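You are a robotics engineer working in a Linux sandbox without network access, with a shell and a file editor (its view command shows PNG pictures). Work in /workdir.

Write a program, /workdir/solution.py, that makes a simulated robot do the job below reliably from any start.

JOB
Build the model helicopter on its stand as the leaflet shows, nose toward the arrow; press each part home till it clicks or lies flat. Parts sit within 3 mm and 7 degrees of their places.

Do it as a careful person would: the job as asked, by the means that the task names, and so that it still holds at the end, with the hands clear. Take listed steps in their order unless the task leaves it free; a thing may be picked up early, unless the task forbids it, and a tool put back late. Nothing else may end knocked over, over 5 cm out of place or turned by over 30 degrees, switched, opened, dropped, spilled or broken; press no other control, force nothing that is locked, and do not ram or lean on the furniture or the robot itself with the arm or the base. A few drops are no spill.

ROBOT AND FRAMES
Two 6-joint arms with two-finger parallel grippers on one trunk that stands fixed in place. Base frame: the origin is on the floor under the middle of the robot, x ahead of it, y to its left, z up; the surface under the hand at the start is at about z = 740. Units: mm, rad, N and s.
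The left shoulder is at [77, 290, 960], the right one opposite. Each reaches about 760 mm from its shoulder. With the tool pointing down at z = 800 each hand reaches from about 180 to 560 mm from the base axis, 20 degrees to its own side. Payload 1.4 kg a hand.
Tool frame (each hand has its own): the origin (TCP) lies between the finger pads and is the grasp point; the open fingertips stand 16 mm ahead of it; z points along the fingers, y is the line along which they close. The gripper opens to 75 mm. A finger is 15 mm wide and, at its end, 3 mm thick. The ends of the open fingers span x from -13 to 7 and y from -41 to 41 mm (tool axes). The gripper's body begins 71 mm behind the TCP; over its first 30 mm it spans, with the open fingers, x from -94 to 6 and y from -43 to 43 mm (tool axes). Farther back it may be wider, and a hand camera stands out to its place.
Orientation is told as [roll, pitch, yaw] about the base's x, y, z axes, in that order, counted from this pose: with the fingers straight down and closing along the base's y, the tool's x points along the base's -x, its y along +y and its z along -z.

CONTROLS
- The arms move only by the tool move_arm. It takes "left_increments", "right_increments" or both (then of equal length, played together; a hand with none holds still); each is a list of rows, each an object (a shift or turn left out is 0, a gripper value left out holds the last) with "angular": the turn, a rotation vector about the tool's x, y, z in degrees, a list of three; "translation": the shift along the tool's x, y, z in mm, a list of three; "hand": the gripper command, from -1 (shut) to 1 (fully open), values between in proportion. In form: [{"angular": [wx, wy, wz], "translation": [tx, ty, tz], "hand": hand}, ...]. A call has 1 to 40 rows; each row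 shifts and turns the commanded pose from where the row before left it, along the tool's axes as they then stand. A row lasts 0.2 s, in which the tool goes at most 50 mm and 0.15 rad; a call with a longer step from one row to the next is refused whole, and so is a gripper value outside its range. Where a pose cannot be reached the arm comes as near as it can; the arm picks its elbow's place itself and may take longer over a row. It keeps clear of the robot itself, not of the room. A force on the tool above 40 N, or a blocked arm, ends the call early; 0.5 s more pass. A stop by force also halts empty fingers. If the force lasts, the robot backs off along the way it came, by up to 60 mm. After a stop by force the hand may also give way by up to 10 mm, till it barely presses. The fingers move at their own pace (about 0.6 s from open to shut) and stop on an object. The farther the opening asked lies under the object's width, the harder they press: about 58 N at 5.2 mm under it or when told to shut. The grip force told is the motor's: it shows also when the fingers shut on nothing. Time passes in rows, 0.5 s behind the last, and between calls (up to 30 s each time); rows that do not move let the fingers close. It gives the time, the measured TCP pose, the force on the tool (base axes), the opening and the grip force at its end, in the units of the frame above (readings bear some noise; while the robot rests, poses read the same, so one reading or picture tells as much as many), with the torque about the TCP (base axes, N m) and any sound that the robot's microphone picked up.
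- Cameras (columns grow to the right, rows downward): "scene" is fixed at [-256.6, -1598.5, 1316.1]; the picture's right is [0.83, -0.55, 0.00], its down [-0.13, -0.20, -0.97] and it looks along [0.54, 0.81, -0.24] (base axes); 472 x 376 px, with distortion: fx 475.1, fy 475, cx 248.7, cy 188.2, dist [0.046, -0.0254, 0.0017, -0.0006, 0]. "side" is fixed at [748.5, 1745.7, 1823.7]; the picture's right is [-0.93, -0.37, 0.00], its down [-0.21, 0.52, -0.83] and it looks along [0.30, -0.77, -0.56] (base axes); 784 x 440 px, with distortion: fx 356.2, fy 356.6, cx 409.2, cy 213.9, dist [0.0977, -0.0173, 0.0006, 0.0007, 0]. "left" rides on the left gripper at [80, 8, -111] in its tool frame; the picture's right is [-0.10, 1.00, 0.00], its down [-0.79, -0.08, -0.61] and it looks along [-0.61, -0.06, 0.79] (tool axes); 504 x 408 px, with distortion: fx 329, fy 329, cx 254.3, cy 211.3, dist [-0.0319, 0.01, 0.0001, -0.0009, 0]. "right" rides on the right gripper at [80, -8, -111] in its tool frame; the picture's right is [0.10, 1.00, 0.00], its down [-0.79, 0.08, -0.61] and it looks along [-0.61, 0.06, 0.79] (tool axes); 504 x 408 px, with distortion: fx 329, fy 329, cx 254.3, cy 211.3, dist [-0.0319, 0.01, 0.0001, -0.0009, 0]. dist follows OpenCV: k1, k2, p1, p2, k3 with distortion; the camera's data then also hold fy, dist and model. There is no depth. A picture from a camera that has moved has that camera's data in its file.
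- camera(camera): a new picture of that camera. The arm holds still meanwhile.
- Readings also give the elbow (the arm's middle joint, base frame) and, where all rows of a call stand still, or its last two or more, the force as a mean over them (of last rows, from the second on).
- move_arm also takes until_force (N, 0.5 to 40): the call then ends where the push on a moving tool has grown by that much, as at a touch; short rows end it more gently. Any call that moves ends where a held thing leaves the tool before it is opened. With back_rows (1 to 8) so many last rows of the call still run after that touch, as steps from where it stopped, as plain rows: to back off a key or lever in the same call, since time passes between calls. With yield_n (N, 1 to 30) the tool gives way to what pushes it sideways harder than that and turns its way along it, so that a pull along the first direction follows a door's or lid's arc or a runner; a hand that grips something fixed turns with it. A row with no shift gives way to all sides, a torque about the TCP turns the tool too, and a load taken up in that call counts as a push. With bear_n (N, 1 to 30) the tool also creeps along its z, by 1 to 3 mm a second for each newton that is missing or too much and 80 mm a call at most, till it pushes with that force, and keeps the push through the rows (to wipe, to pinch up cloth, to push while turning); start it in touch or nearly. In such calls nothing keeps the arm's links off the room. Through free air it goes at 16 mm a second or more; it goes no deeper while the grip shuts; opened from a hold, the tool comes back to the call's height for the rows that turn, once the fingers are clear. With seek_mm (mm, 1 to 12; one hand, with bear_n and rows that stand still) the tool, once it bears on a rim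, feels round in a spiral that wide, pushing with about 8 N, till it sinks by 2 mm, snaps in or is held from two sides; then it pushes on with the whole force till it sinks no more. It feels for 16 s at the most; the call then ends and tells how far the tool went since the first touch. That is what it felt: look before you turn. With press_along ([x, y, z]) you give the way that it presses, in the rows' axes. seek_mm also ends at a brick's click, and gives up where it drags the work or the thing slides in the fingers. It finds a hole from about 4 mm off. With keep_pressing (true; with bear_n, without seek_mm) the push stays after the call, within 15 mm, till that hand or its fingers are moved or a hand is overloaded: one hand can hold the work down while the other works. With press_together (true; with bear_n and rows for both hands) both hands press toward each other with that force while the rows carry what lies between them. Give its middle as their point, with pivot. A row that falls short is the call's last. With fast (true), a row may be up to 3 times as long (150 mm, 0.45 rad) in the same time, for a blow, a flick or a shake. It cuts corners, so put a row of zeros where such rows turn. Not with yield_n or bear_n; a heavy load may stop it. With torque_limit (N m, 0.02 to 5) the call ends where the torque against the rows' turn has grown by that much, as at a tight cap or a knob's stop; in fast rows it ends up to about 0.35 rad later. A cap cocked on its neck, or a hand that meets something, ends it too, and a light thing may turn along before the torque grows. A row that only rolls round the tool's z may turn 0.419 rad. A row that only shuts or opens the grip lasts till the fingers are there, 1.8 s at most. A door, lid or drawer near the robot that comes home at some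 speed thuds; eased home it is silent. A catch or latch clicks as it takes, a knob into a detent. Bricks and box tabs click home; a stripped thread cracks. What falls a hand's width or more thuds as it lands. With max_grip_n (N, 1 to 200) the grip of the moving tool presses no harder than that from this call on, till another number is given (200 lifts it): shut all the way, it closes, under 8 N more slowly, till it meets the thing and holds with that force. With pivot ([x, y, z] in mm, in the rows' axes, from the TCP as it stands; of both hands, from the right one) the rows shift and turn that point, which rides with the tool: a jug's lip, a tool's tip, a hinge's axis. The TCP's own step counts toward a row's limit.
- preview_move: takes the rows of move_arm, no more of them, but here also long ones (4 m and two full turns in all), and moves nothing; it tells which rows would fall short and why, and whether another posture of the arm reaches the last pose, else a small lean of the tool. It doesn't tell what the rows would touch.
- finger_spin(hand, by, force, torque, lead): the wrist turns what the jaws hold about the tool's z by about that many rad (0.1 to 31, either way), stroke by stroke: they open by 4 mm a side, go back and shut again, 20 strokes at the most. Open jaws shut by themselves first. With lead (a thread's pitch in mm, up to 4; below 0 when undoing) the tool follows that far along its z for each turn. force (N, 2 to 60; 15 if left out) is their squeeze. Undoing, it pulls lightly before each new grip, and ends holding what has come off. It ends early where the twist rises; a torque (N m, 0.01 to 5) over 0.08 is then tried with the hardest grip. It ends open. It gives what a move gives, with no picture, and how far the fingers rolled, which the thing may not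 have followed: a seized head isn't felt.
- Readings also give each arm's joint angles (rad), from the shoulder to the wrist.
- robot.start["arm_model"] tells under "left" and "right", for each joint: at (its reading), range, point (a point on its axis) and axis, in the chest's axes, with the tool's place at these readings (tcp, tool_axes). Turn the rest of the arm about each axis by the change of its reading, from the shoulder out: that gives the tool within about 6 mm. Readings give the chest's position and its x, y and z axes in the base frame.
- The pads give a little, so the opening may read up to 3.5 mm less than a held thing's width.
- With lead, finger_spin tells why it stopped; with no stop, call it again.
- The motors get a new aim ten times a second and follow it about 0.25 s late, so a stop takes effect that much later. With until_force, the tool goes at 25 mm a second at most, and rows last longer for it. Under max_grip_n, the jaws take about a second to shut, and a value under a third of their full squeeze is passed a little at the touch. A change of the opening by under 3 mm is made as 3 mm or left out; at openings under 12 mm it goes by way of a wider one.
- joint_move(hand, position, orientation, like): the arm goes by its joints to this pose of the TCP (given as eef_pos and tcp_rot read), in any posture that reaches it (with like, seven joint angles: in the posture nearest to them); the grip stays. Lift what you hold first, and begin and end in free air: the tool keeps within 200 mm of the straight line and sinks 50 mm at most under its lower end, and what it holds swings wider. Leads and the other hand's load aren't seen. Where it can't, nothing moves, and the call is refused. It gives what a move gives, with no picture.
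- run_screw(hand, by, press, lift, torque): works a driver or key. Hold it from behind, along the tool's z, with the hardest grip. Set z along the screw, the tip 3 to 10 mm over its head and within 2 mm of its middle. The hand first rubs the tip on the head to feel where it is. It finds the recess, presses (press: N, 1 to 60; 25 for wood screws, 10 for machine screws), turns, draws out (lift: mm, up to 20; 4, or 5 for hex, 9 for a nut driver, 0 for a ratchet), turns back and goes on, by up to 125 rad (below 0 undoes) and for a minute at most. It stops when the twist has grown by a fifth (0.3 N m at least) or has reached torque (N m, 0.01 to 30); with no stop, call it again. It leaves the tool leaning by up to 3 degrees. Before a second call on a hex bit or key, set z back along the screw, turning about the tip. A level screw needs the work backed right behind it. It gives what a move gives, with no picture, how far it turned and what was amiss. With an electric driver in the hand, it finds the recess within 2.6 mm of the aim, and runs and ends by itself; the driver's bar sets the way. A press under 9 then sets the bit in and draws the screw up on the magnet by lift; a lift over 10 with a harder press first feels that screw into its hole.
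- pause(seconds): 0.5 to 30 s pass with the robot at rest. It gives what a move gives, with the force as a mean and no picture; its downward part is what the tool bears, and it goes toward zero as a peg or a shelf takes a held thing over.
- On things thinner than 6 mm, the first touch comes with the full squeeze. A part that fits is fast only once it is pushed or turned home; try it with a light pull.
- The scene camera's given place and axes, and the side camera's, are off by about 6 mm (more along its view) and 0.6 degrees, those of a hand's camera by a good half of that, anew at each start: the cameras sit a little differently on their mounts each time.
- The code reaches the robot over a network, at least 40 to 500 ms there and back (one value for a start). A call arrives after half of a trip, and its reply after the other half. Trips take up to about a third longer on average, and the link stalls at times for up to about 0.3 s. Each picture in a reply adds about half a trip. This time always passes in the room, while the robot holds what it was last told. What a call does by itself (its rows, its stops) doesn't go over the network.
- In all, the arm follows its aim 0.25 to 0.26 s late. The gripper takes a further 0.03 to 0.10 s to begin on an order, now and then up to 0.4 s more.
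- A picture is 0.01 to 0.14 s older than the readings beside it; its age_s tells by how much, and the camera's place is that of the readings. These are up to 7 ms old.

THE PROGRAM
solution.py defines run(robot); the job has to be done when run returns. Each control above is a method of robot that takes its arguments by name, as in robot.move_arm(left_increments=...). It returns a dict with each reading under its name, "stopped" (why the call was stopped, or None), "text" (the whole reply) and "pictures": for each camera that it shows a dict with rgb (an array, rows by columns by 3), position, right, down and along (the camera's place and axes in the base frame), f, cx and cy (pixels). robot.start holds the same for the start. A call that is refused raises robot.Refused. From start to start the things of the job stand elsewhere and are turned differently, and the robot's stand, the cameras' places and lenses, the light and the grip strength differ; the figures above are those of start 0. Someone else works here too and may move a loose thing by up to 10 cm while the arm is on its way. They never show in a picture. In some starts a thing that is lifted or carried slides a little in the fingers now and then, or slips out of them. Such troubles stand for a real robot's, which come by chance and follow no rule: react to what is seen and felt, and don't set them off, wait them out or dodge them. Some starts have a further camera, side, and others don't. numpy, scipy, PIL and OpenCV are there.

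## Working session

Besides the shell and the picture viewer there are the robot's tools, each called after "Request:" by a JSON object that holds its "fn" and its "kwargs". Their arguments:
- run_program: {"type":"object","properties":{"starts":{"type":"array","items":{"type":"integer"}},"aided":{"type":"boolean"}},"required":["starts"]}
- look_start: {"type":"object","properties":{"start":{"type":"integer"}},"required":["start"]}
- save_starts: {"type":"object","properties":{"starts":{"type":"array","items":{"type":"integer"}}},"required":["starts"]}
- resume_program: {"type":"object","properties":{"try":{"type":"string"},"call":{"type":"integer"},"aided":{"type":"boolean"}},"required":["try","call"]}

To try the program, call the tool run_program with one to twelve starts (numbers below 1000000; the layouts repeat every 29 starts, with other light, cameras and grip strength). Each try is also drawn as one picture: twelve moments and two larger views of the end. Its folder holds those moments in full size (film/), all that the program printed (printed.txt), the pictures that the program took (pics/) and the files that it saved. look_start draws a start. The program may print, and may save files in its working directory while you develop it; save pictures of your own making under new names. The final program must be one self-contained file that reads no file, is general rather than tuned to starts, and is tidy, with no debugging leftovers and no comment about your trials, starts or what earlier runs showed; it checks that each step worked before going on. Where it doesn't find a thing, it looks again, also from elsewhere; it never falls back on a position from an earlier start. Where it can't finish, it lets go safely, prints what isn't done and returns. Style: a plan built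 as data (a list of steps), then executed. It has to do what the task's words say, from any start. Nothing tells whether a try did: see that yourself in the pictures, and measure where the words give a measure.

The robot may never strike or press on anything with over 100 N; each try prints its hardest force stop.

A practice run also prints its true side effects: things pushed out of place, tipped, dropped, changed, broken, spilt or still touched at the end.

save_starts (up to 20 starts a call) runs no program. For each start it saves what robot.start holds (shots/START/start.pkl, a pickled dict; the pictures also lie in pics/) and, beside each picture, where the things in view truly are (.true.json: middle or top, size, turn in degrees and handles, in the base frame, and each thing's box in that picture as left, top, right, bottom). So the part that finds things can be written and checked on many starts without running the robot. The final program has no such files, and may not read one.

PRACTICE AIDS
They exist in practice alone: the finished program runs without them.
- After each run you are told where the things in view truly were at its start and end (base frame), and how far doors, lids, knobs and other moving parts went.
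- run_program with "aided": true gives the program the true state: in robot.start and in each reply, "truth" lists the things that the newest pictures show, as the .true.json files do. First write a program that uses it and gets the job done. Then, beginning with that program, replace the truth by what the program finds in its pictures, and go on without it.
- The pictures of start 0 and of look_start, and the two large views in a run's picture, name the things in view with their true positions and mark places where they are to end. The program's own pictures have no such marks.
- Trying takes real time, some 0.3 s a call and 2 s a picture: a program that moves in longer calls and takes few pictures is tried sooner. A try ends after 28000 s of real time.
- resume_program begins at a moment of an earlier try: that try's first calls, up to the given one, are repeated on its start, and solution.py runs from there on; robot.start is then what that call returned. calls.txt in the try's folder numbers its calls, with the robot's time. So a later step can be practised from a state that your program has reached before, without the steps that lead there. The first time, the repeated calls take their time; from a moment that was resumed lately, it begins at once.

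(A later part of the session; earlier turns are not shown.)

```bash
cd /workdir; ls; wc -l src/*; ls runs | tail -20
```

```text
an.py
ba.py
build.py
cal0.py
cal_left.npy
cal_right.npy
dev
e1.py
e2.py
e3.py
e4.py
e5.py
e6.py
e7.py
e8.py
geo.py
info.pkl
kin.py
mdl.py
old
ortho.py
ov.py
pics
runs
shots
solution.py
src
start0
state.pkl
tl.py
v
xlib.py
   243 src/a_geometry.py
    70 src/b_arm.py
   235 src/c_parts.py
   251 src/d_vision.py
    98 src/e_calibration.py
   133 src/f_world.py
   218 src/g_planner.py
   265 src/h_sight.py
   254 src/i_hand.py
   112 src/j_fitting.py
   407 src/k_job.py
    33 src/z_dev.py
  2319 total
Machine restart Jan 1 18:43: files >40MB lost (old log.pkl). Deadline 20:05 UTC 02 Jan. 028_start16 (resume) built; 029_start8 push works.
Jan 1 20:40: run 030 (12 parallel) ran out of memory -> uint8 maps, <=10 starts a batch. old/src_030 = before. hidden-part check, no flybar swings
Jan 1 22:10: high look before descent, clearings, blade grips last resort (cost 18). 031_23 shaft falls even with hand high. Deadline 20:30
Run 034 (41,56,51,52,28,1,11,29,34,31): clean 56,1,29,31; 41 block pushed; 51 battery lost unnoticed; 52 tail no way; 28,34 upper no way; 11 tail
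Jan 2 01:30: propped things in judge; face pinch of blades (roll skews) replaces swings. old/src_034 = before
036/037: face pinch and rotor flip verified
031_start24
031_start25
031_start26
031_start27
031_start9
032_start23
033_start22
034_start1
034_start11
034_start28
034_start29
034_start31
034_start34
034_start41
034_start51
034_start52
034_start56
035_start28
036_start28
037_start34
```

```bash
cd /workdir; cat src/a_geometry.py src/b_arm.py src/c_parts.py
```

```text
from collections import namedtuple
from copy import copy
from functools import cache, cached_property
from itertools import product, repeat, starmap

import cv2
import numpy as np
from scipy import ndimage
from scipy.spatial import ConvexHull
from scipy.spatial.transform import Rotation

import pickle, time  # DEV
np.set_printoptions(precision=1, suppress=True, linewidth=220)  # DEV
EVENTS, CLOCK, QUIET, OUT = [], [0.0], [False], [None]  # DEV
def log(*a):  # DEV
    if not QUIET[0]: print("%5.0f" % CLOCK[0], *[round(float(x), 2) if isinstance(x, (float, np.floating)) else x for x in a], flush=True, file=OUT[0])  # DEV
def record(tag, picture, kind=None, *a):  # DEV
    EVENTS.append((tag, getattr(picture, "number", None), kind and kind.name + ("_%d" % len(kind.shape.pieces)) * (kind.name == "model"), [(x.T, x.quality, x.seen, x.guess) if hasattr(x, "quality") else x for x in a]))  # DEV
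# ---------------------------------------------------------------- geometry (mm, rad)

TABLE = 740.0
UP = np.array([0.0, 0.0, 1.0])
DEG = np.pi / 180


def rx(a):
    c, s = np.cos(a), np.sin(a)
    return np.array([[1, 0, 0], [0, c, -s], [0, s, c]])


def ry(a):
    c, s = np.cos(a), np.sin(a)
    return np.array([[c, 0, s], [0, 1, 0], [-s, 0, c]])


def rz(a):
    c, s = np.cos(a), np.sin(a)
    return np.array([[c, -s, 0], [s, c, 0], [0, 0, 1]])


def pose(R=None, p=(0, 0, 0)):
    T = np.eye(4)
    if R is not None:
        T[:3, :3] = R
    T[:3, 3] = p
    return T


def shift(x, y, z):
    return pose(p=(x, y, z))


def lifted(T, height):
    return shift(0, 0, height) @ T


def backed(tool, rise):
    """Tool poses raised along a way that draws the open fingers straight off what lies between them."""
    way, raised = UP - tool[..., 2:3, 1] * tool[..., :3, 1], np.array(tool)
    raised[..., :3, 3] += rise * way / way[..., 2:]
    return raised


def inv(T):
    return pose(T[:3, :3].T, -T[:3, :3].T @ T[:3, 3])


def move(T, points):
    return np.asarray(points, float) @ T[:3, :3].T + T[:3, 3]


def norm(v):
    return np.linalg.norm(v, axis=-1)


def unit(v):
    return np.asarray(v, float) / np.maximum(norm(v)[..., None], 1e-12)


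def ramp(x, low, high):
    return np.clip((x - low) / (high - low), 0, 1)


def twist(x):
    """Pose from a rotation vector x[:3] and a shift x[3:]."""
    return pose(cv2.Rodrigues(np.array(x[:3], float))[0], x[3:])


def untwist(T):
    return np.r_[Rotation.from_matrix(T[:3, :3]).as_rotvec(), T[:3, 3]]


def unlikeness(poses, T, length):
    """How far any number of poses are from one; a shift by this length counts as much as a turn by 40 degrees."""
    difference = (poses - T)[..., :3, :]
    return norm(norm(difference[..., :3])) + norm(difference[..., 3]) / length


def adjoint(T):
    """Carries a small twist from the frame T into the frame that T is given in."""
    A = np.zeros((6, 6))
    A[:3, :3] = A[3:, 3:] = T[:3, :3]
    A[3:, :3] = np.cross(T[:3, 3], T[:3, :3].T).T
    return A


def carry(T, cov):
    return adjoint(T) @ cov @ adjoint(T).T


def spread(turn, travel):
    """Covariance of a twist from its deviations in degrees and mm, each one number or three."""
    return np.diag(np.r_[np.ones(3) * turn * DEG, np.ones(3) * travel] ** 2)


def box(x0, x1, y0, y1, z0, z1):
    return np.array([[x, y, z] for x in (x0, x1) for y in (y0, y1) for z in (z0, z1)], float)


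def rounded(corners, r):
    """A box with its edges rounded off."""
    outward = np.sign(corners - corners.mean(0))
    ways = unit([way for way in product(range(4), repeat=3) if sum(way) == 3])
    return (corners[:, None] + r * outward[:, None] * (ways - 1)).reshape(-1, 3)


def drum(r, z0, z1, x=0.0, sides=24):
    a = np.arange(sides) * 2 * np.pi / sides
    r *= 1.5 - 0.5 * np.cos(np.pi / sides)
    return np.array([[x + r * np.cos(b), r * np.sin(b), z] for b in a for z in (z0, z1)])


def rod(a, b, r):
    w = unit(np.subtract(b, a))
    u = unit(np.cross(w, UP))
    return a + drum(r, 0, norm(np.subtract(b, a)), sides=12) @ np.array([u, np.cross(w, u), w])


def plate(corners, thickness):
    return np.vstack([np.add(corners, 0.5 * s * np.array(thickness)) for s in (-1, 1)])


class Shape:
    """A rigid thing made of convex solids, each given as its corners and its colour."""

    def __init__(self, solids, step=1.5):
        self.pieces = list(solids)
        self.vertices = np.vstack([corners for corners, _ in self.pieces])
        self.solids, self.views, edges, first = [], {}, [], 0
        for corners, _ in self.pieces:
            hull = ConvexHull(corners)
            planes = hull.equations[np.unique(hull.equations.round(4), axis=0, return_index=True)[1]]
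            middle = (corners.min(0) + corners.max(0)) / 2
            self.solids.append((planes, middle, norm(corners - middle).max()))
            for f, (triangle, neighbours) in enumerate(zip(hull.simplices + first, hull.neighbors)):
                for k, g in enumerate(neighbours):
                    n, m = hull.equations[f, :3], hull.equations[g, :3]
                    if g > f and n @ m < 0.9999:
                        edges.append((triangle[k - 1], triangle[k - 2], n, m))
            first += len(corners)
        a, b, n, m = (np.array(column) for column in zip(*edges))
        along = self.vertices[b] - self.vertices[a]
        count = np.maximum(1, np.round(norm(along) / step)).astype(int)
        e = np.repeat(np.arange(len(a)), count)
        share = np.concatenate([(np.arange(c) + 0.5) / c for c in count])[:, None]
        self.point = self.vertices[a[e]] + share * along[e]
        self.tangent, self.length = unit(along[e]), (norm(along) / count)[e]
        self.faces, self.sharp = (n[e], m[e]), (n * m).sum(1)[e] < 0.75
        self.middle = (self.vertices.min(0) + self.vertices.max(0)) / 2
        self.radius = norm(self.vertices - self.middle).max()
        probes = np.vstack([self.vertices, self.point])
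        self.probes = probes[np.unique(np.round(probes / 2.5), axis=0, return_index=True)[1]]

    def undersides(self):
        """The directions that can point down when the shape rests on a table."""
        middles = [corners.mean(0) for corners, _ in self.pieces]
        corners = self.vertices - np.average(middles, 0, [ConvexHull(corners).volume for corners, _ in self.pieces])
        rocks = 0.1 * unit([way for way in product((0, -1, 1), repeat=3)])
        downs = np.unique(ConvexHull(corners).equations[:, :3].round(3), axis=0)
        heights = (unit(downs[:, None] + rocks) @ corners.T).max(-1)
        return [unit(downs[i]) for i in heights[:, 0].argsort() if heights[i].min() > heights[i, 0] - 0.08]

    def hit(self, eye, rays, grow=0.0):
        """Where eye + t * ray first enters the shape: t (inf for a miss) and the solid's number."""
        best, which, way = np.full(len(rays), np.inf), np.full(len(rays), -1), unit(rays)
        for index, (planes, middle, radius) in enumerate(self.solids):
            to = middle - eye
            near = np.flatnonzero(to @ to - (way @ to) ** 2 < (radius + 2 * abs(grow)) ** 2)
            if len(near):
                rate = rays[near] @ planes[:, :3].T
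                t = (grow - planes[:, 3] - planes[:, :3] @ eye) / np.where(np.abs(rate) < 1e-9, 1e-9, rate)
                enter, leave = np.where(rate < 0, t, -np.inf).max(1), np.where(rate >= 0, t, np.inf).min(1)
                good = (enter < leave) & (enter > 0) & (enter < best[near])
                best[near[good]], which[near[good]] = enter[good], index
        return best, which

    def exposed(self, eye, outline_only):
        """The edge samples that show from a viewpoint."""
        back = eye - self.point
        a, b = ((back * face).sum(1) > 0 for face in self.faces)
        k = np.flatnonzero((a != b) | (self.sharp & a & b & (not outline_only)))
        return k[self.hit(eye, -back[k], -0.15)[0] > (99 if outline_only else 0.999)]

    def clearance(self, points, limit=20.0):
        """How far the nearest of these points lies outside the shape (below 0: inside), up to a limit."""
        points = points[norm(points - self.middle) < self.radius + limit]
        for planes, middle, radius in self.solids if len(points) else ():
            near = points[norm(points - middle) < radius + limit]
            if len(near):
                limit = min(limit, (near @ planes[:, :3].T + planes[:, 3]).max(1).min())
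        return limit

    def gap(self, other, T, limit):
        """The gap to another shape that has the pose T in this one's frame, up to a limit."""
        if norm(move(T, other.middle) - self.middle) > self.radius + other.radius + limit:
            return limit
        limit = self.clearance(move(T, other.probes), limit)
        return other.clearance(move(inv(T), self.probes), limit) if limit > 0 else limit

    def looks(self, direction):
        """Sample points that show from this direction, with their colours and weights; None is the surround."""
        key = tuple(np.round(2.6 * unit(direction)))
        if key not in self.views:
            w = unit(key)
            u = unit(np.cross(w, [0.6, 0.7, 0.4]))
            axes = np.array([u, np.cross(w, u)])
            flat = (self.vertices - self.middle) @ axes.T
            pitch = max(0.8, np.sqrt(np.ptp(flat, axis=0).prod()) / 70)
            grid = np.stack(np.meshgrid(*(np.arange(c.min() - 8, c.max() + 8, pitch) for c in flat.T)), -1)
            eye = self.middle + 2000 * w
            rays = self.middle + grid.reshape(-1, 2) @ axes - eye
            t, which = self.hit(eye, rays)
            gap, nearest = ndimage.distance_transform_edt(which.reshape(grid.shape[:2]) < 0, return_indices=True)
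            points = eye + t.reshape(gap.shape)[tuple(nearest)].reshape(-1, 1) * rays
            colours = np.array([colour for _, colour in self.pieces] + [None])[which]
            groups = {c: np.flatnonzero(colours == c) for c in dict.fromkeys(colours) if c}
            weights = {c: np.sqrt(len(k)) for c, k in groups.items()}
            counts = {c: int(np.ceil(90 * weights[c] / sum(weights.values()))) for c in groups}
            groups[None], counts[None] = np.flatnonzero(np.abs(gap.ravel() * pitch - 5) < 2), 50
            dice = np.random.default_rng(0)
            k = np.concatenate([dice.choice(groups[c], counts[c], len(groups[c]) < counts[c]) for c in groups])
            self.views[key] = points[k], colours[k]
        return self.views[key]
from a_geometry import *
# ---------------------------------------------------------------- the arms

SIDE = {"left": 1.0, "right": -1.0}
FINGERS_DOWN = np.diag([-1.0, 1.0, -1.0])
JOINT_LOW = np.array([-2.58, -1.53, 0.35, -1.53, 0.1, -2.05])
JOINT_HIGH = np.array([3.01, 2.05, 3.05, 1.53, 3.0, 2.05])
UPPER_ARM, FOREARM, WRIST, WRIST_TO_TCP = 264.0, np.array([245.0, 0, 60.0]), 74.0, np.array([44.0, 0, 166.3])
CAMERA_MOUNT = {"left": twist([-0.4959, -0.5483, 1.603, 80.1, 8.2, -110.8]),
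                "right": twist([-0.5327, -0.4844, 1.4168, 80.4, -7.9, -112.2])}


def shoulder(side):
    return np.array([60.0, 300.0 * SIDE[side], 960.0])


def chain(side, q):
    """The tool's pose, and a point on each joint's axis with that axis."""
    s = SIDE[side]
    A = rz(-s * q[0])
    B = A @ ry(q[1] + q[2] + q[3] - np.pi)
    C = B @ rx(s * (q[4] - np.pi / 2))
    R = C @ rz(s * q[5]) @ FINGERS_DOWN
    links = [shoulder(side), 20 * A[:, 0], UPPER_ARM * A @ ry(q[1])[:, 2], A @ ry(q[1] + q[2] - np.pi / 2) @ FOREARM,
             -WRIST * B[:, 2], np.zeros(3)]
    points = np.cumsum(links, axis=0)
    axes = np.array([-s * UP, A[:, 1], A[:, 1], A[:, 1], s * B[:, 0], s * C[:, 2]])
    return pose(R, points[-1] + R @ WRIST_TO_TCP), points, axes


def forward(side, q):
    return chain(side, q)[0]


def backward(side, T):
    """Joint angles for tool poses (any number at once), and how far each set is inside its limits."""
    s, R = SIDE[side], T[..., :3, :3]
    x, y, z = np.moveaxis(T[..., :3, 3] - R @ WRIST_TO_TCP - shoulder(side), -1, 0)
    a = np.arctan2(y, x)
    M = R @ FINGERS_DOWN
    ahead, aside = (np.cos(a)[..., None] * M[..., 0, :] + np.sin(a)[..., None] * M[..., 1, :],
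                    np.cos(a)[..., None] * M[..., 1, :] - np.sin(a)[..., None] * M[..., 0, :])
    b = np.arctan2(ahead[..., 2], M[..., 2, 2])
    r, z, fore = np.hypot(x, y) - 20 + WRIST * np.sin(b), z + WRIST * np.cos(b), norm(FOREARM)
    k = (r * r + z * z - UPPER_ARM ** 2 - fore ** 2) / (2 * UPPER_ARM * fore)
    bend = np.arccos(np.clip(k, -1, 1))
    q2 = np.arctan2(r, z) - np.arctan2(fore * np.sin(bend), UPPER_ARM + fore * np.cos(bend))
    q3 = bend + np.arctan2(FOREARM[2], FOREARM[0])
    q = np.stack([-s * a, q2, q3, b + np.pi - q2 - q3, np.pi / 2 - s * np.arcsin(np.clip(aside[..., 2], -1, 1)),
                  s * np.arctan2(aside[..., 0], aside[..., 1])], -1)
    return q, np.minimum(np.minimum(q - JOINT_LOW, JOINT_HIGH - q).min(-1), 2 * (0.97 - k))


def within_limits(q):
    return np.clip(q, JOINT_LOW + (0.02, 0.02, 0.12, 0.02, 0.02, 0.02), JOINT_HIGH - 0.02)


def wrist_corners(side, tools):
    """The outline from above of the wrist's housing, for any number of tool poses."""
    middle = tools[..., :3, 3] - tools[..., :3, :3] @ WRIST_TO_TCP
    out = unit((middle - shoulder(side)) * (1, 1, 0))
    return np.stack([middle + a * out + b * np.cross(UP, out) for a in (0, 90) for b in (-48, 48)], -2)


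def weight_on_joints(q):
    """The arm's own weight on each joint, in proportion."""
    _, upper, fore, hand, lean, _ = np.moveaxis(q, -1, 0)
    hand = upper + fore + hand - np.pi
    fore = np.cos(upper + fore - np.pi / 2 - 0.24) - 0.3 * np.sin(hand)
    return np.stack([0 * fore, np.sin(upper) + 0.6 * fore, fore, -np.sin(hand), -np.cos(hand) * np.cos(lean), 0 * fore], -1)
from b_arm import *
# ---------------------------------------------------------------- the gripper and the kit

FINGER = [[(5.3, 0, 16), (5.3, 2.8, 16), (-5.6, 0, 16), (-5.6, 2.2, 16), (5.4, 7.6, -11.1), (5.4, 1, -11.1),
           (-18, 0, 2.2), (-44.8, 0, -40)],
          [(5.4, 7.6, -11.1), (5.4, 1, -11.1), (5.5, 22.8, -48), (5.5, 4, -48), (-42.8, 0.5, -40)]]
FINGER_BASE = box(-62, 6, 0, 23, -72, -46)
HOUSING = [box(-94, 6, -45, 45, -175, -71),
           np.array([(x, y, z) for x, z in ((62, -123), (96, -97), (111, -116), (77, -143)) for y in (-30, 30)], float),
           box(-80, 77, -25, 25, -150, -123), box(-85, -3, -40, 40, -270, -175)]


def both_fingers(solids, opening):
    return [(np.add(corners, (0, opening / 2, 0)) * (1, side, 1), "dark") for corners in solids for side in (-1, 1)]


@cache
def fingers(opening):
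    return Shape(both_fingers(FINGER, opening))


@cache
def gripper(opening):
    return Shape(both_fingers(FINGER + [FINGER_BASE], opening) + [(corners, "dark") for corners in HOUSING], 4.0)


def placed(x, y, turn, rest):
    return pose(rz(turn), (x, y, 0)) @ rest


# A place to grip a part: frames have their y along the closing line, about which the fingers may lean by so many
# degrees; depths say how far short of the middle the tool point stops; fits, whether the part can be fitted so.
Pinch = namedtuple("Pinch", "middle width frames cost fits lean depths", defaults=(150, (5, 8.5, 12)))


class Kind:
    """A kind of thing: its shape (z up as built, nose toward -x), the ways it can lie and the ways to grip it.

    folds: how many turns about z leave it the same. lies: its rotations as it usually rests on the table.
    perches: rotations in which it may be let go although it then tips a little farther.
    """

    def __init__(self, name, solids, folds=1, pinches=(), lies=(np.eye(3),), perches=()):
        self.name, self.shape, self.folds = name, Shape(solids), folds
        self.turns = np.array([pose(rz(2 * np.pi * i / folds)) for i in range(folds)])
        self.rests, self.perches = ([self.resting(R) for R in rotations] for rotations in (lies, perches))
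        self.grips = [(pose(A, p.middle) @ pose(ry(lean * DEG) @ FINGERS_DOWN) @ shift(0, 0, -depth), p.width,
                       p.cost + 0.12 * (depth - 5), p.fits)
                      for p in starmap(Pinch, pinches) for A in p.frames for depth in p.depths
                      for lean in range(-p.lean, p.lean + 1, 5)]

    def resting(self, R):
        """The pose on the table with this rotation, and the turn after which it looks the same again."""
        period = 1 if abs(R[2, 2]) < 0.99 else (self.folds < ROUND) / self.folds
        return pose(R, (0, 0, TABLE - (self.shape.vertices @ R[2]).min())), 2 * np.pi * period

    @cached_property
    def any_rests(self):
        """The usual rests and those in which it may end after a fall."""
        rests = list(self.rests)
        for down in self.shape.undersides():
            if all((self.turns[:, :3, :3] @ down @ -rest[2, :3]).max() < 0.93 for rest, _ in rests):
                rests.append(self.resting(Rotation.align_vectors([-UP], [down])[0].as_matrix()))
        return rests

    def nearest(self, T, other):
        """Of the poses that look the same as T, the one that is turned most like the other."""
        turn = inv(T) @ other
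        angle = np.arctan2(turn[1, 0] - turn[0, 1], turn[0, 0] + turn[1, 1])
        pitch = 2 * np.pi / self.folds
        return T @ pose(rz(angle if self.folds == ROUND else pitch * np.round(angle / pitch)))

    def offset(self, T, other):
        """The turn and the shift, in the frame of T, that bring a thing to the other pose."""
        return untwist(inv(T) @ self.nearest(other, T))

    def alike(self, T, other):
        offset = self.offset(T, other)
        return norm(offset[:3]) < 0.3 and norm(offset[3:]) < 9


def headings(*degrees):
    return [rz(a * DEG) for a in degrees]


def stand_solids():
    solids = [(box(-68.2, -46.1, 2.9, 9.3, 10, 12), "gold"),
              (plate([(-68.2, 15, 11), (-68.2, -2.7, 11), (-85.9, 6.1, 11)], (0, 0, 2)), "gold"),
              (box(-89.7, 89.7, -51.7, 51.7, 2.7, 11.95), "slate"), (box(-70, 70, -32, 32, 0, 2.7), "dark")]
    for y in (-34, 34):
        for s in (-1, 1):
            solids += [(box(-15.7, 15.7, y + 4.15 * s, y + 7.5 * s, 11.95, 19), "dark"),
                       (box(57.1 * s, 61.8 * s, y - 5.7, y + 5.7, 11.95, 17.1), "dark")]
    return solids


def gear_solids():
    solids = [box(-37.9, 37.9, -14.8, 14.8, 19, 27.7)]
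    for s in (-1, 1):
        solids += [rod((-55, 34 * s, 3), (55, 34 * s, 3), 2.85), drum(2.8, 27.7, 33.2, 28 * s)]
        for x in (-30, 30):
            solids += [rod((x, 34 * s, 3), (x, 27.4 * s, 17), 2.1), rod((x, 27.4 * s, 17), (x, 14 * s, 22.4), 2.1)]
    return [(corners, "light") for corners in solids]


def frame_solids():
    solids = [(corners, "dark") for corners in (box(-94.8, -41.2, -20, 20, 7.9, 12.6), box(-107, -41.2, -23.3, 23.3, 0, 7.9),
                                                box(-41.2, 107, -16, 16, 0, 7.9), box(-91.6, -44.3, -12.9, 12.9, 7.9, 12.65))]
    for x, outer, inner, top in ((-24, 12.7, 9.7, 16.2), (34, 12.7, 9.7, 16.2), (5, 6.9, 3.2, 35.6)):
        solids += [(drum(outer, 7.9, top, x), "light"), (drum(inner, 7.9, top + 0.05, x), "dark")]
    for x, half, top in ((65.1, 14.4, 12.5), (93.7, 11.4, 15.5)):
        solids += [(box(x - 11.45, x + 11.45, -half, half, 7.9, top), "light"),
                   (box(x - 8.5, x + 8.5, 3 - half, half - 3, 7.9, top + 0.05), "dark")]
    return solids


def tail_solids():
    fins = [plate([(88.2, 0, 23.6), (x, 0, z), (x + 9.5, 0, z), (108, 0, 23.6)], (0, 1.4, 0)) for x, z in ((107, 49.9), (100.4, 0))]
    wing = plate([(x, y, 27.6) for x, y in ((62.3, 0), (76.2, 20), (83.3, 20), (83.3, -20), (76.2, -20))], (0, 0, 1.4))
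    return [(box(-8, 8, -7.5, 7.5, 0, 31.4), "dark"), (rod((8, 0, 23.6), (122.2, 0, 23.6), 2.67), "light")] + [
        (corners, "red") for corners in fins + [wing]]


def canopy_solids():
    ribs = np.array([(-46.5, 3.1, 3.8), (-39, 10.9, 13.5), (-26, 18.5, 23.8), (-9, 23.3, 33.5), (8, 23.3, 40.3),
                     (25, 23.3, 43.2), (46.5, 23.3, 43.2)])

    def skin(stations, start, count, proud):
        c, s = np.cos(np.linspace(start, np.pi - start, count)), np.abs(np.sin(np.linspace(start, np.pi - start, count)))
        return np.vstack([np.c_[np.full(count, x), (np.interp(x, *ribs.T[:2]) + proud) * np.sign(c) * np.abs(c) ** 0.64,
                                (np.interp(x, *ribs.T[::2]) + proud) * s ** 0.64] for x in stations])

    return [(skin(ribs[:, 0], 0, 15, 0), "red"), (skin((-19.4, -9, 8, 21.6), 0.63, 11, 0.3), "dark")]


def rotor_solids(colour, pitch):
    outline = [(x, side * half + sweep, 10.7 + pitch * side * half)
               for x, half, sweep in ((7.5, 3.5, 0), (35, 10.7, 0), (134, 6.7, 6.3)) for side in (-1, 1)]
    return [(drum(8.8, 0, 13.6), colour), (drum(3, 1, 13.65), "dark")] + [
        (plate(np.array(outline) * (s, s, 1), (0, 0, 1.4)), colour) for s in (-1, 1)]


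def rotor_pinches(pitch):
    """The hub across the blades; its base along them, to turn a fallen rotor over; and a blade's faces at either edge."""
    pinches = [((0, 0, 9.5), 17.6, frames, cost, True) for frames, cost in HUB_GRIPS] + [((0, 0, 2), 17.6, headings(90), 1, False)]
    for x, side, (A, cost) in product((50, 75, 100, 122), (-1, 1), zip(EITHER_WAY, (0.5, 0))):
        y = side * (10.7 - (x - 35) / 24.7)
        pinches.append(((x, y + (x - 35) / 15.7, 10.7 + pitch * y), 1.4, [rx(pitch - side * 90 * DEG) @ A],
                        cost + x / 80, False, 25, (7.5, 9.5)))
    return pinches


def flybar_solids():
    return [(drum(7.7, 0, 17.4), "light")] + [
        solid for s in (-1, 1) for solid in ((rod((7 * s, 0, 13), (58.2 * s, 0, 13), 0.9), "light"),
                                             (rod((58.2 * s, 0, 13), (72 * s, 0, 13), 3.3), "dark"))]


def sleeve(colour, radius, height):
    return [(drum(radius, 0, height), colour), (drum(3.2, 1, height + 0.05), "dark")]


ROUND = 24
ACROSS, EITHER_WAY, ON_EDGE = headings(0), headings(0, 180), [rx(88 * DEG)]
HUB_GRIPS = [(headings(a, -a) if a else ACROSS, (a / 35) ** 2) for a in (0, 12, 24)]
STAND = Kind("stand", stand_solids())
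BLOCK = Kind("shaft block", [(box(-24.8, 24.8, -19.8, 19.8, 0, 29.7), "brown"), (drum(3.6, 1, 29.75), "dark")], 2)
GEAR = Kind("landing gear", gear_solids(), 2, [((x, 0, 24), 29.6, ACROSS, abs(x) / 20, True) for x in (-12, 0, 12)])
FRAME = Kind("frame", frame_solids(), 1, [((-3, 0, 6.5), 32, EITHER_WAY, 0, True),
                                          ((5, 0, 30), 13.8, headings(*range(0, 360, 30)), 1.5, True)])
MOTOR = Kind("motor", [(drum(9.05, 3.1, 25.8), "light"), (drum(9.0, 0, 3.1), "dark"), (drum(4.0, 29.5, 35), "gold")], ROUND,
             [((0, 0, z), 18, ACROSS, abs(z - 16) / 12, True) for z in (15, 18, 21)], (ry(90 * DEG), np.eye(3)))
RECEIVER = Kind("receiver", [(box(-7.75, 7.75, -10.75, 10.75, 0, 17.7), "green"), (box(-4.2, 4.2, -5.2, 5.2, 10, 17.75), "dark")], 2,
                [((x, 0, 14), 21.5, ACROSS, abs(x) / 2, True) for x in (0, -4, 4)] + [
                    ((0, 0, z), 15.5, headings(90), 0, z > 9) for z in (14, 4)])
BATTERY = Kind("battery", [(rounded(box(-23, 23, -12, 12, 0, 18), 2), "blue")], 2,
               [((0, 0, 14), 23, ACROSS, 0, True), ((0, 0, 14), 45, headings(90), 0.7, True)])
SHAFT = Kind("main shaft", [(drum(23.1, 24.2, 28.6), "light"), (drum(2.7, 0, 107), "light"), (drum(6.7, 28.6, 40), "light")], ROUND,
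             [((0, 0, 38), 13.4, ACROSS, 0, True)] + [((0, 0, z), 5.4, ACROSS, z / 80, True) for z in (50, 65, 85)], (ry(105 * DEG),))
TAIL = Kind("tail boom", tail_solids(), 1, [((0, 0, 24), 15, EITHER_WAY, 0, True)] + [
    ((x, 0, 23.6), 5.3, [rx(a * DEG) @ A for a in (-55, -45, -35, 0, 35, 45, 55) for A in EITHER_WAY], 1, False) for x in (28, 44)],
    (np.eye(3), ry(-8.3 * DEG) @ rx(90 * DEG), ry(-8.3 * DEG) @ rx(-90 * DEG)))
CANOPY = Kind("canopy", canopy_solids(), 1, [((x, 0, 17), 46.4, EITHER_WAY, abs(x - 12) / 20, True) for x in (6, 20)])
SWASHPLATE = Kind("swashplate", sleeve("blue", 12.4, 11.8), ROUND, [((0, 0, 9), 24.8, ACROSS, 0, True)])
LOWER_ROTOR = Kind("lower rotor", rotor_solids("dark", 0.12), 2, rotor_pinches(0.12), perches=ON_EDGE)
SPACER = Kind("spacer", sleeve("gold", 7.4, 17.5), ROUND, [((x, 0, 13), 14.8, ACROSS, abs(x), True) for x in (0, -2.5, 2.5)])
UPPER_ROTOR = Kind("upper rotor", rotor_solids("red", -0.12), 2, rotor_pinches(-0.12), perches=ON_EDGE)
FLYBAR = Kind("flybar", flybar_solids(), 2, [((0, 0, 13), 15.3, frames, cost, True) for frames, cost in HUB_GRIPS] + [
    ((24, 0, 13) + 1.5 * roll[:, 2], 1.8, [roll @ A for A in EITHER_WAY], 3, False) for roll in (rx(64 * DEG), rx(-64 * DEG))])
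IN_BLOCK = shift(0, 0, 5.8)
BLOCK_WITH_SHAFT = Kind("shaft in its block", BLOCK.shape.pieces + [(move(IN_BLOCK, c), colour) for c, colour in SHAFT.shape.pieces], 2)


class Step:
    """A part, the part it goes on, its seat there, how far above the seat the two first meet, and whether it clicks.

    turn: its angle on the host in degrees. covers: a part that it goes over, and may take along if it comes off again.
    """

    def __init__(self, kind, host, seat, entry, clicks, turn=0, covers=None):
        self.kind, self.host, self.entry, self.clicks, self.covers = kind, host, entry, clicks, covers
        self.seat = pose(rz(turn * DEG), seat)


PLAN = [
    Step(GEAR, STAND, (0, 0, 12), entry=7, clicks=True),
    Step(FRAME, GEAR, (-5, 0, 28), entry=6, clicks=True),
    Step(MOTOR, FRAME, (-24, 0, 8), entry=9.5, clicks=True),
    Step(MOTOR, FRAME, (34, 0, 8), entry=9.5, clicks=True),
    Step(RECEIVER, FRAME, (65.1, 0, 8), entry=5, clicks=True),
    Step(BATTERY, FRAME, (-68, 0, 8), entry=5, clicks=False),
    Step(SHAFT, FRAME, (5, 0, 12), entry=24, clicks=True),
    Step(CANOPY, FRAME, (-87.5, 0, 8), entry=18, clicks=True, covers=BATTERY),
    Step(TAIL, FRAME, (93.7, 0, 8), entry=8, clicks=True),
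    Step(SWASHPLATE, SHAFT, (0, 0, 40), entry=67, clicks=False),
    Step(LOWER_ROTOR, SHAFT, (0, 0, 52), entry=55, clicks=False, turn=57),
    Step(SPACER, SHAFT, (0, 0, 66), entry=41, clicks=False),
    Step(UPPER_ROTOR, SHAFT, (0, 0, 84), entry=23, clicks=False, turn=-29),
    Step(FLYBAR, SHAFT, (0, 0, 98), entry=9, clicks=True),
]
ROTORS = (LOWER_ROTOR, UPPER_ROTOR)
SPINNING = ROTORS + (FLYBAR,)


def place_on_stand(step):
    host = next((other for other in PLAN if other.kind is step.host), None)
    return place_on_stand(host) @ step.seat if host else step.seat


@cache
def model_after(steps):
    """The stand with the parts of these steps as one thing: without those that spin, and the most striking first."""
    parts = [(STAND, np.eye(4))] + [(step.kind, place_on_stand(step)) for step in steps if step.kind not in SPINNING]
    parts.sort(key=lambda part: part[0] is not CANOPY)
    return Kind("model", [(move(T, corners), colour) for kind, T in parts for corners, colour in kind.shape.pieces])
```

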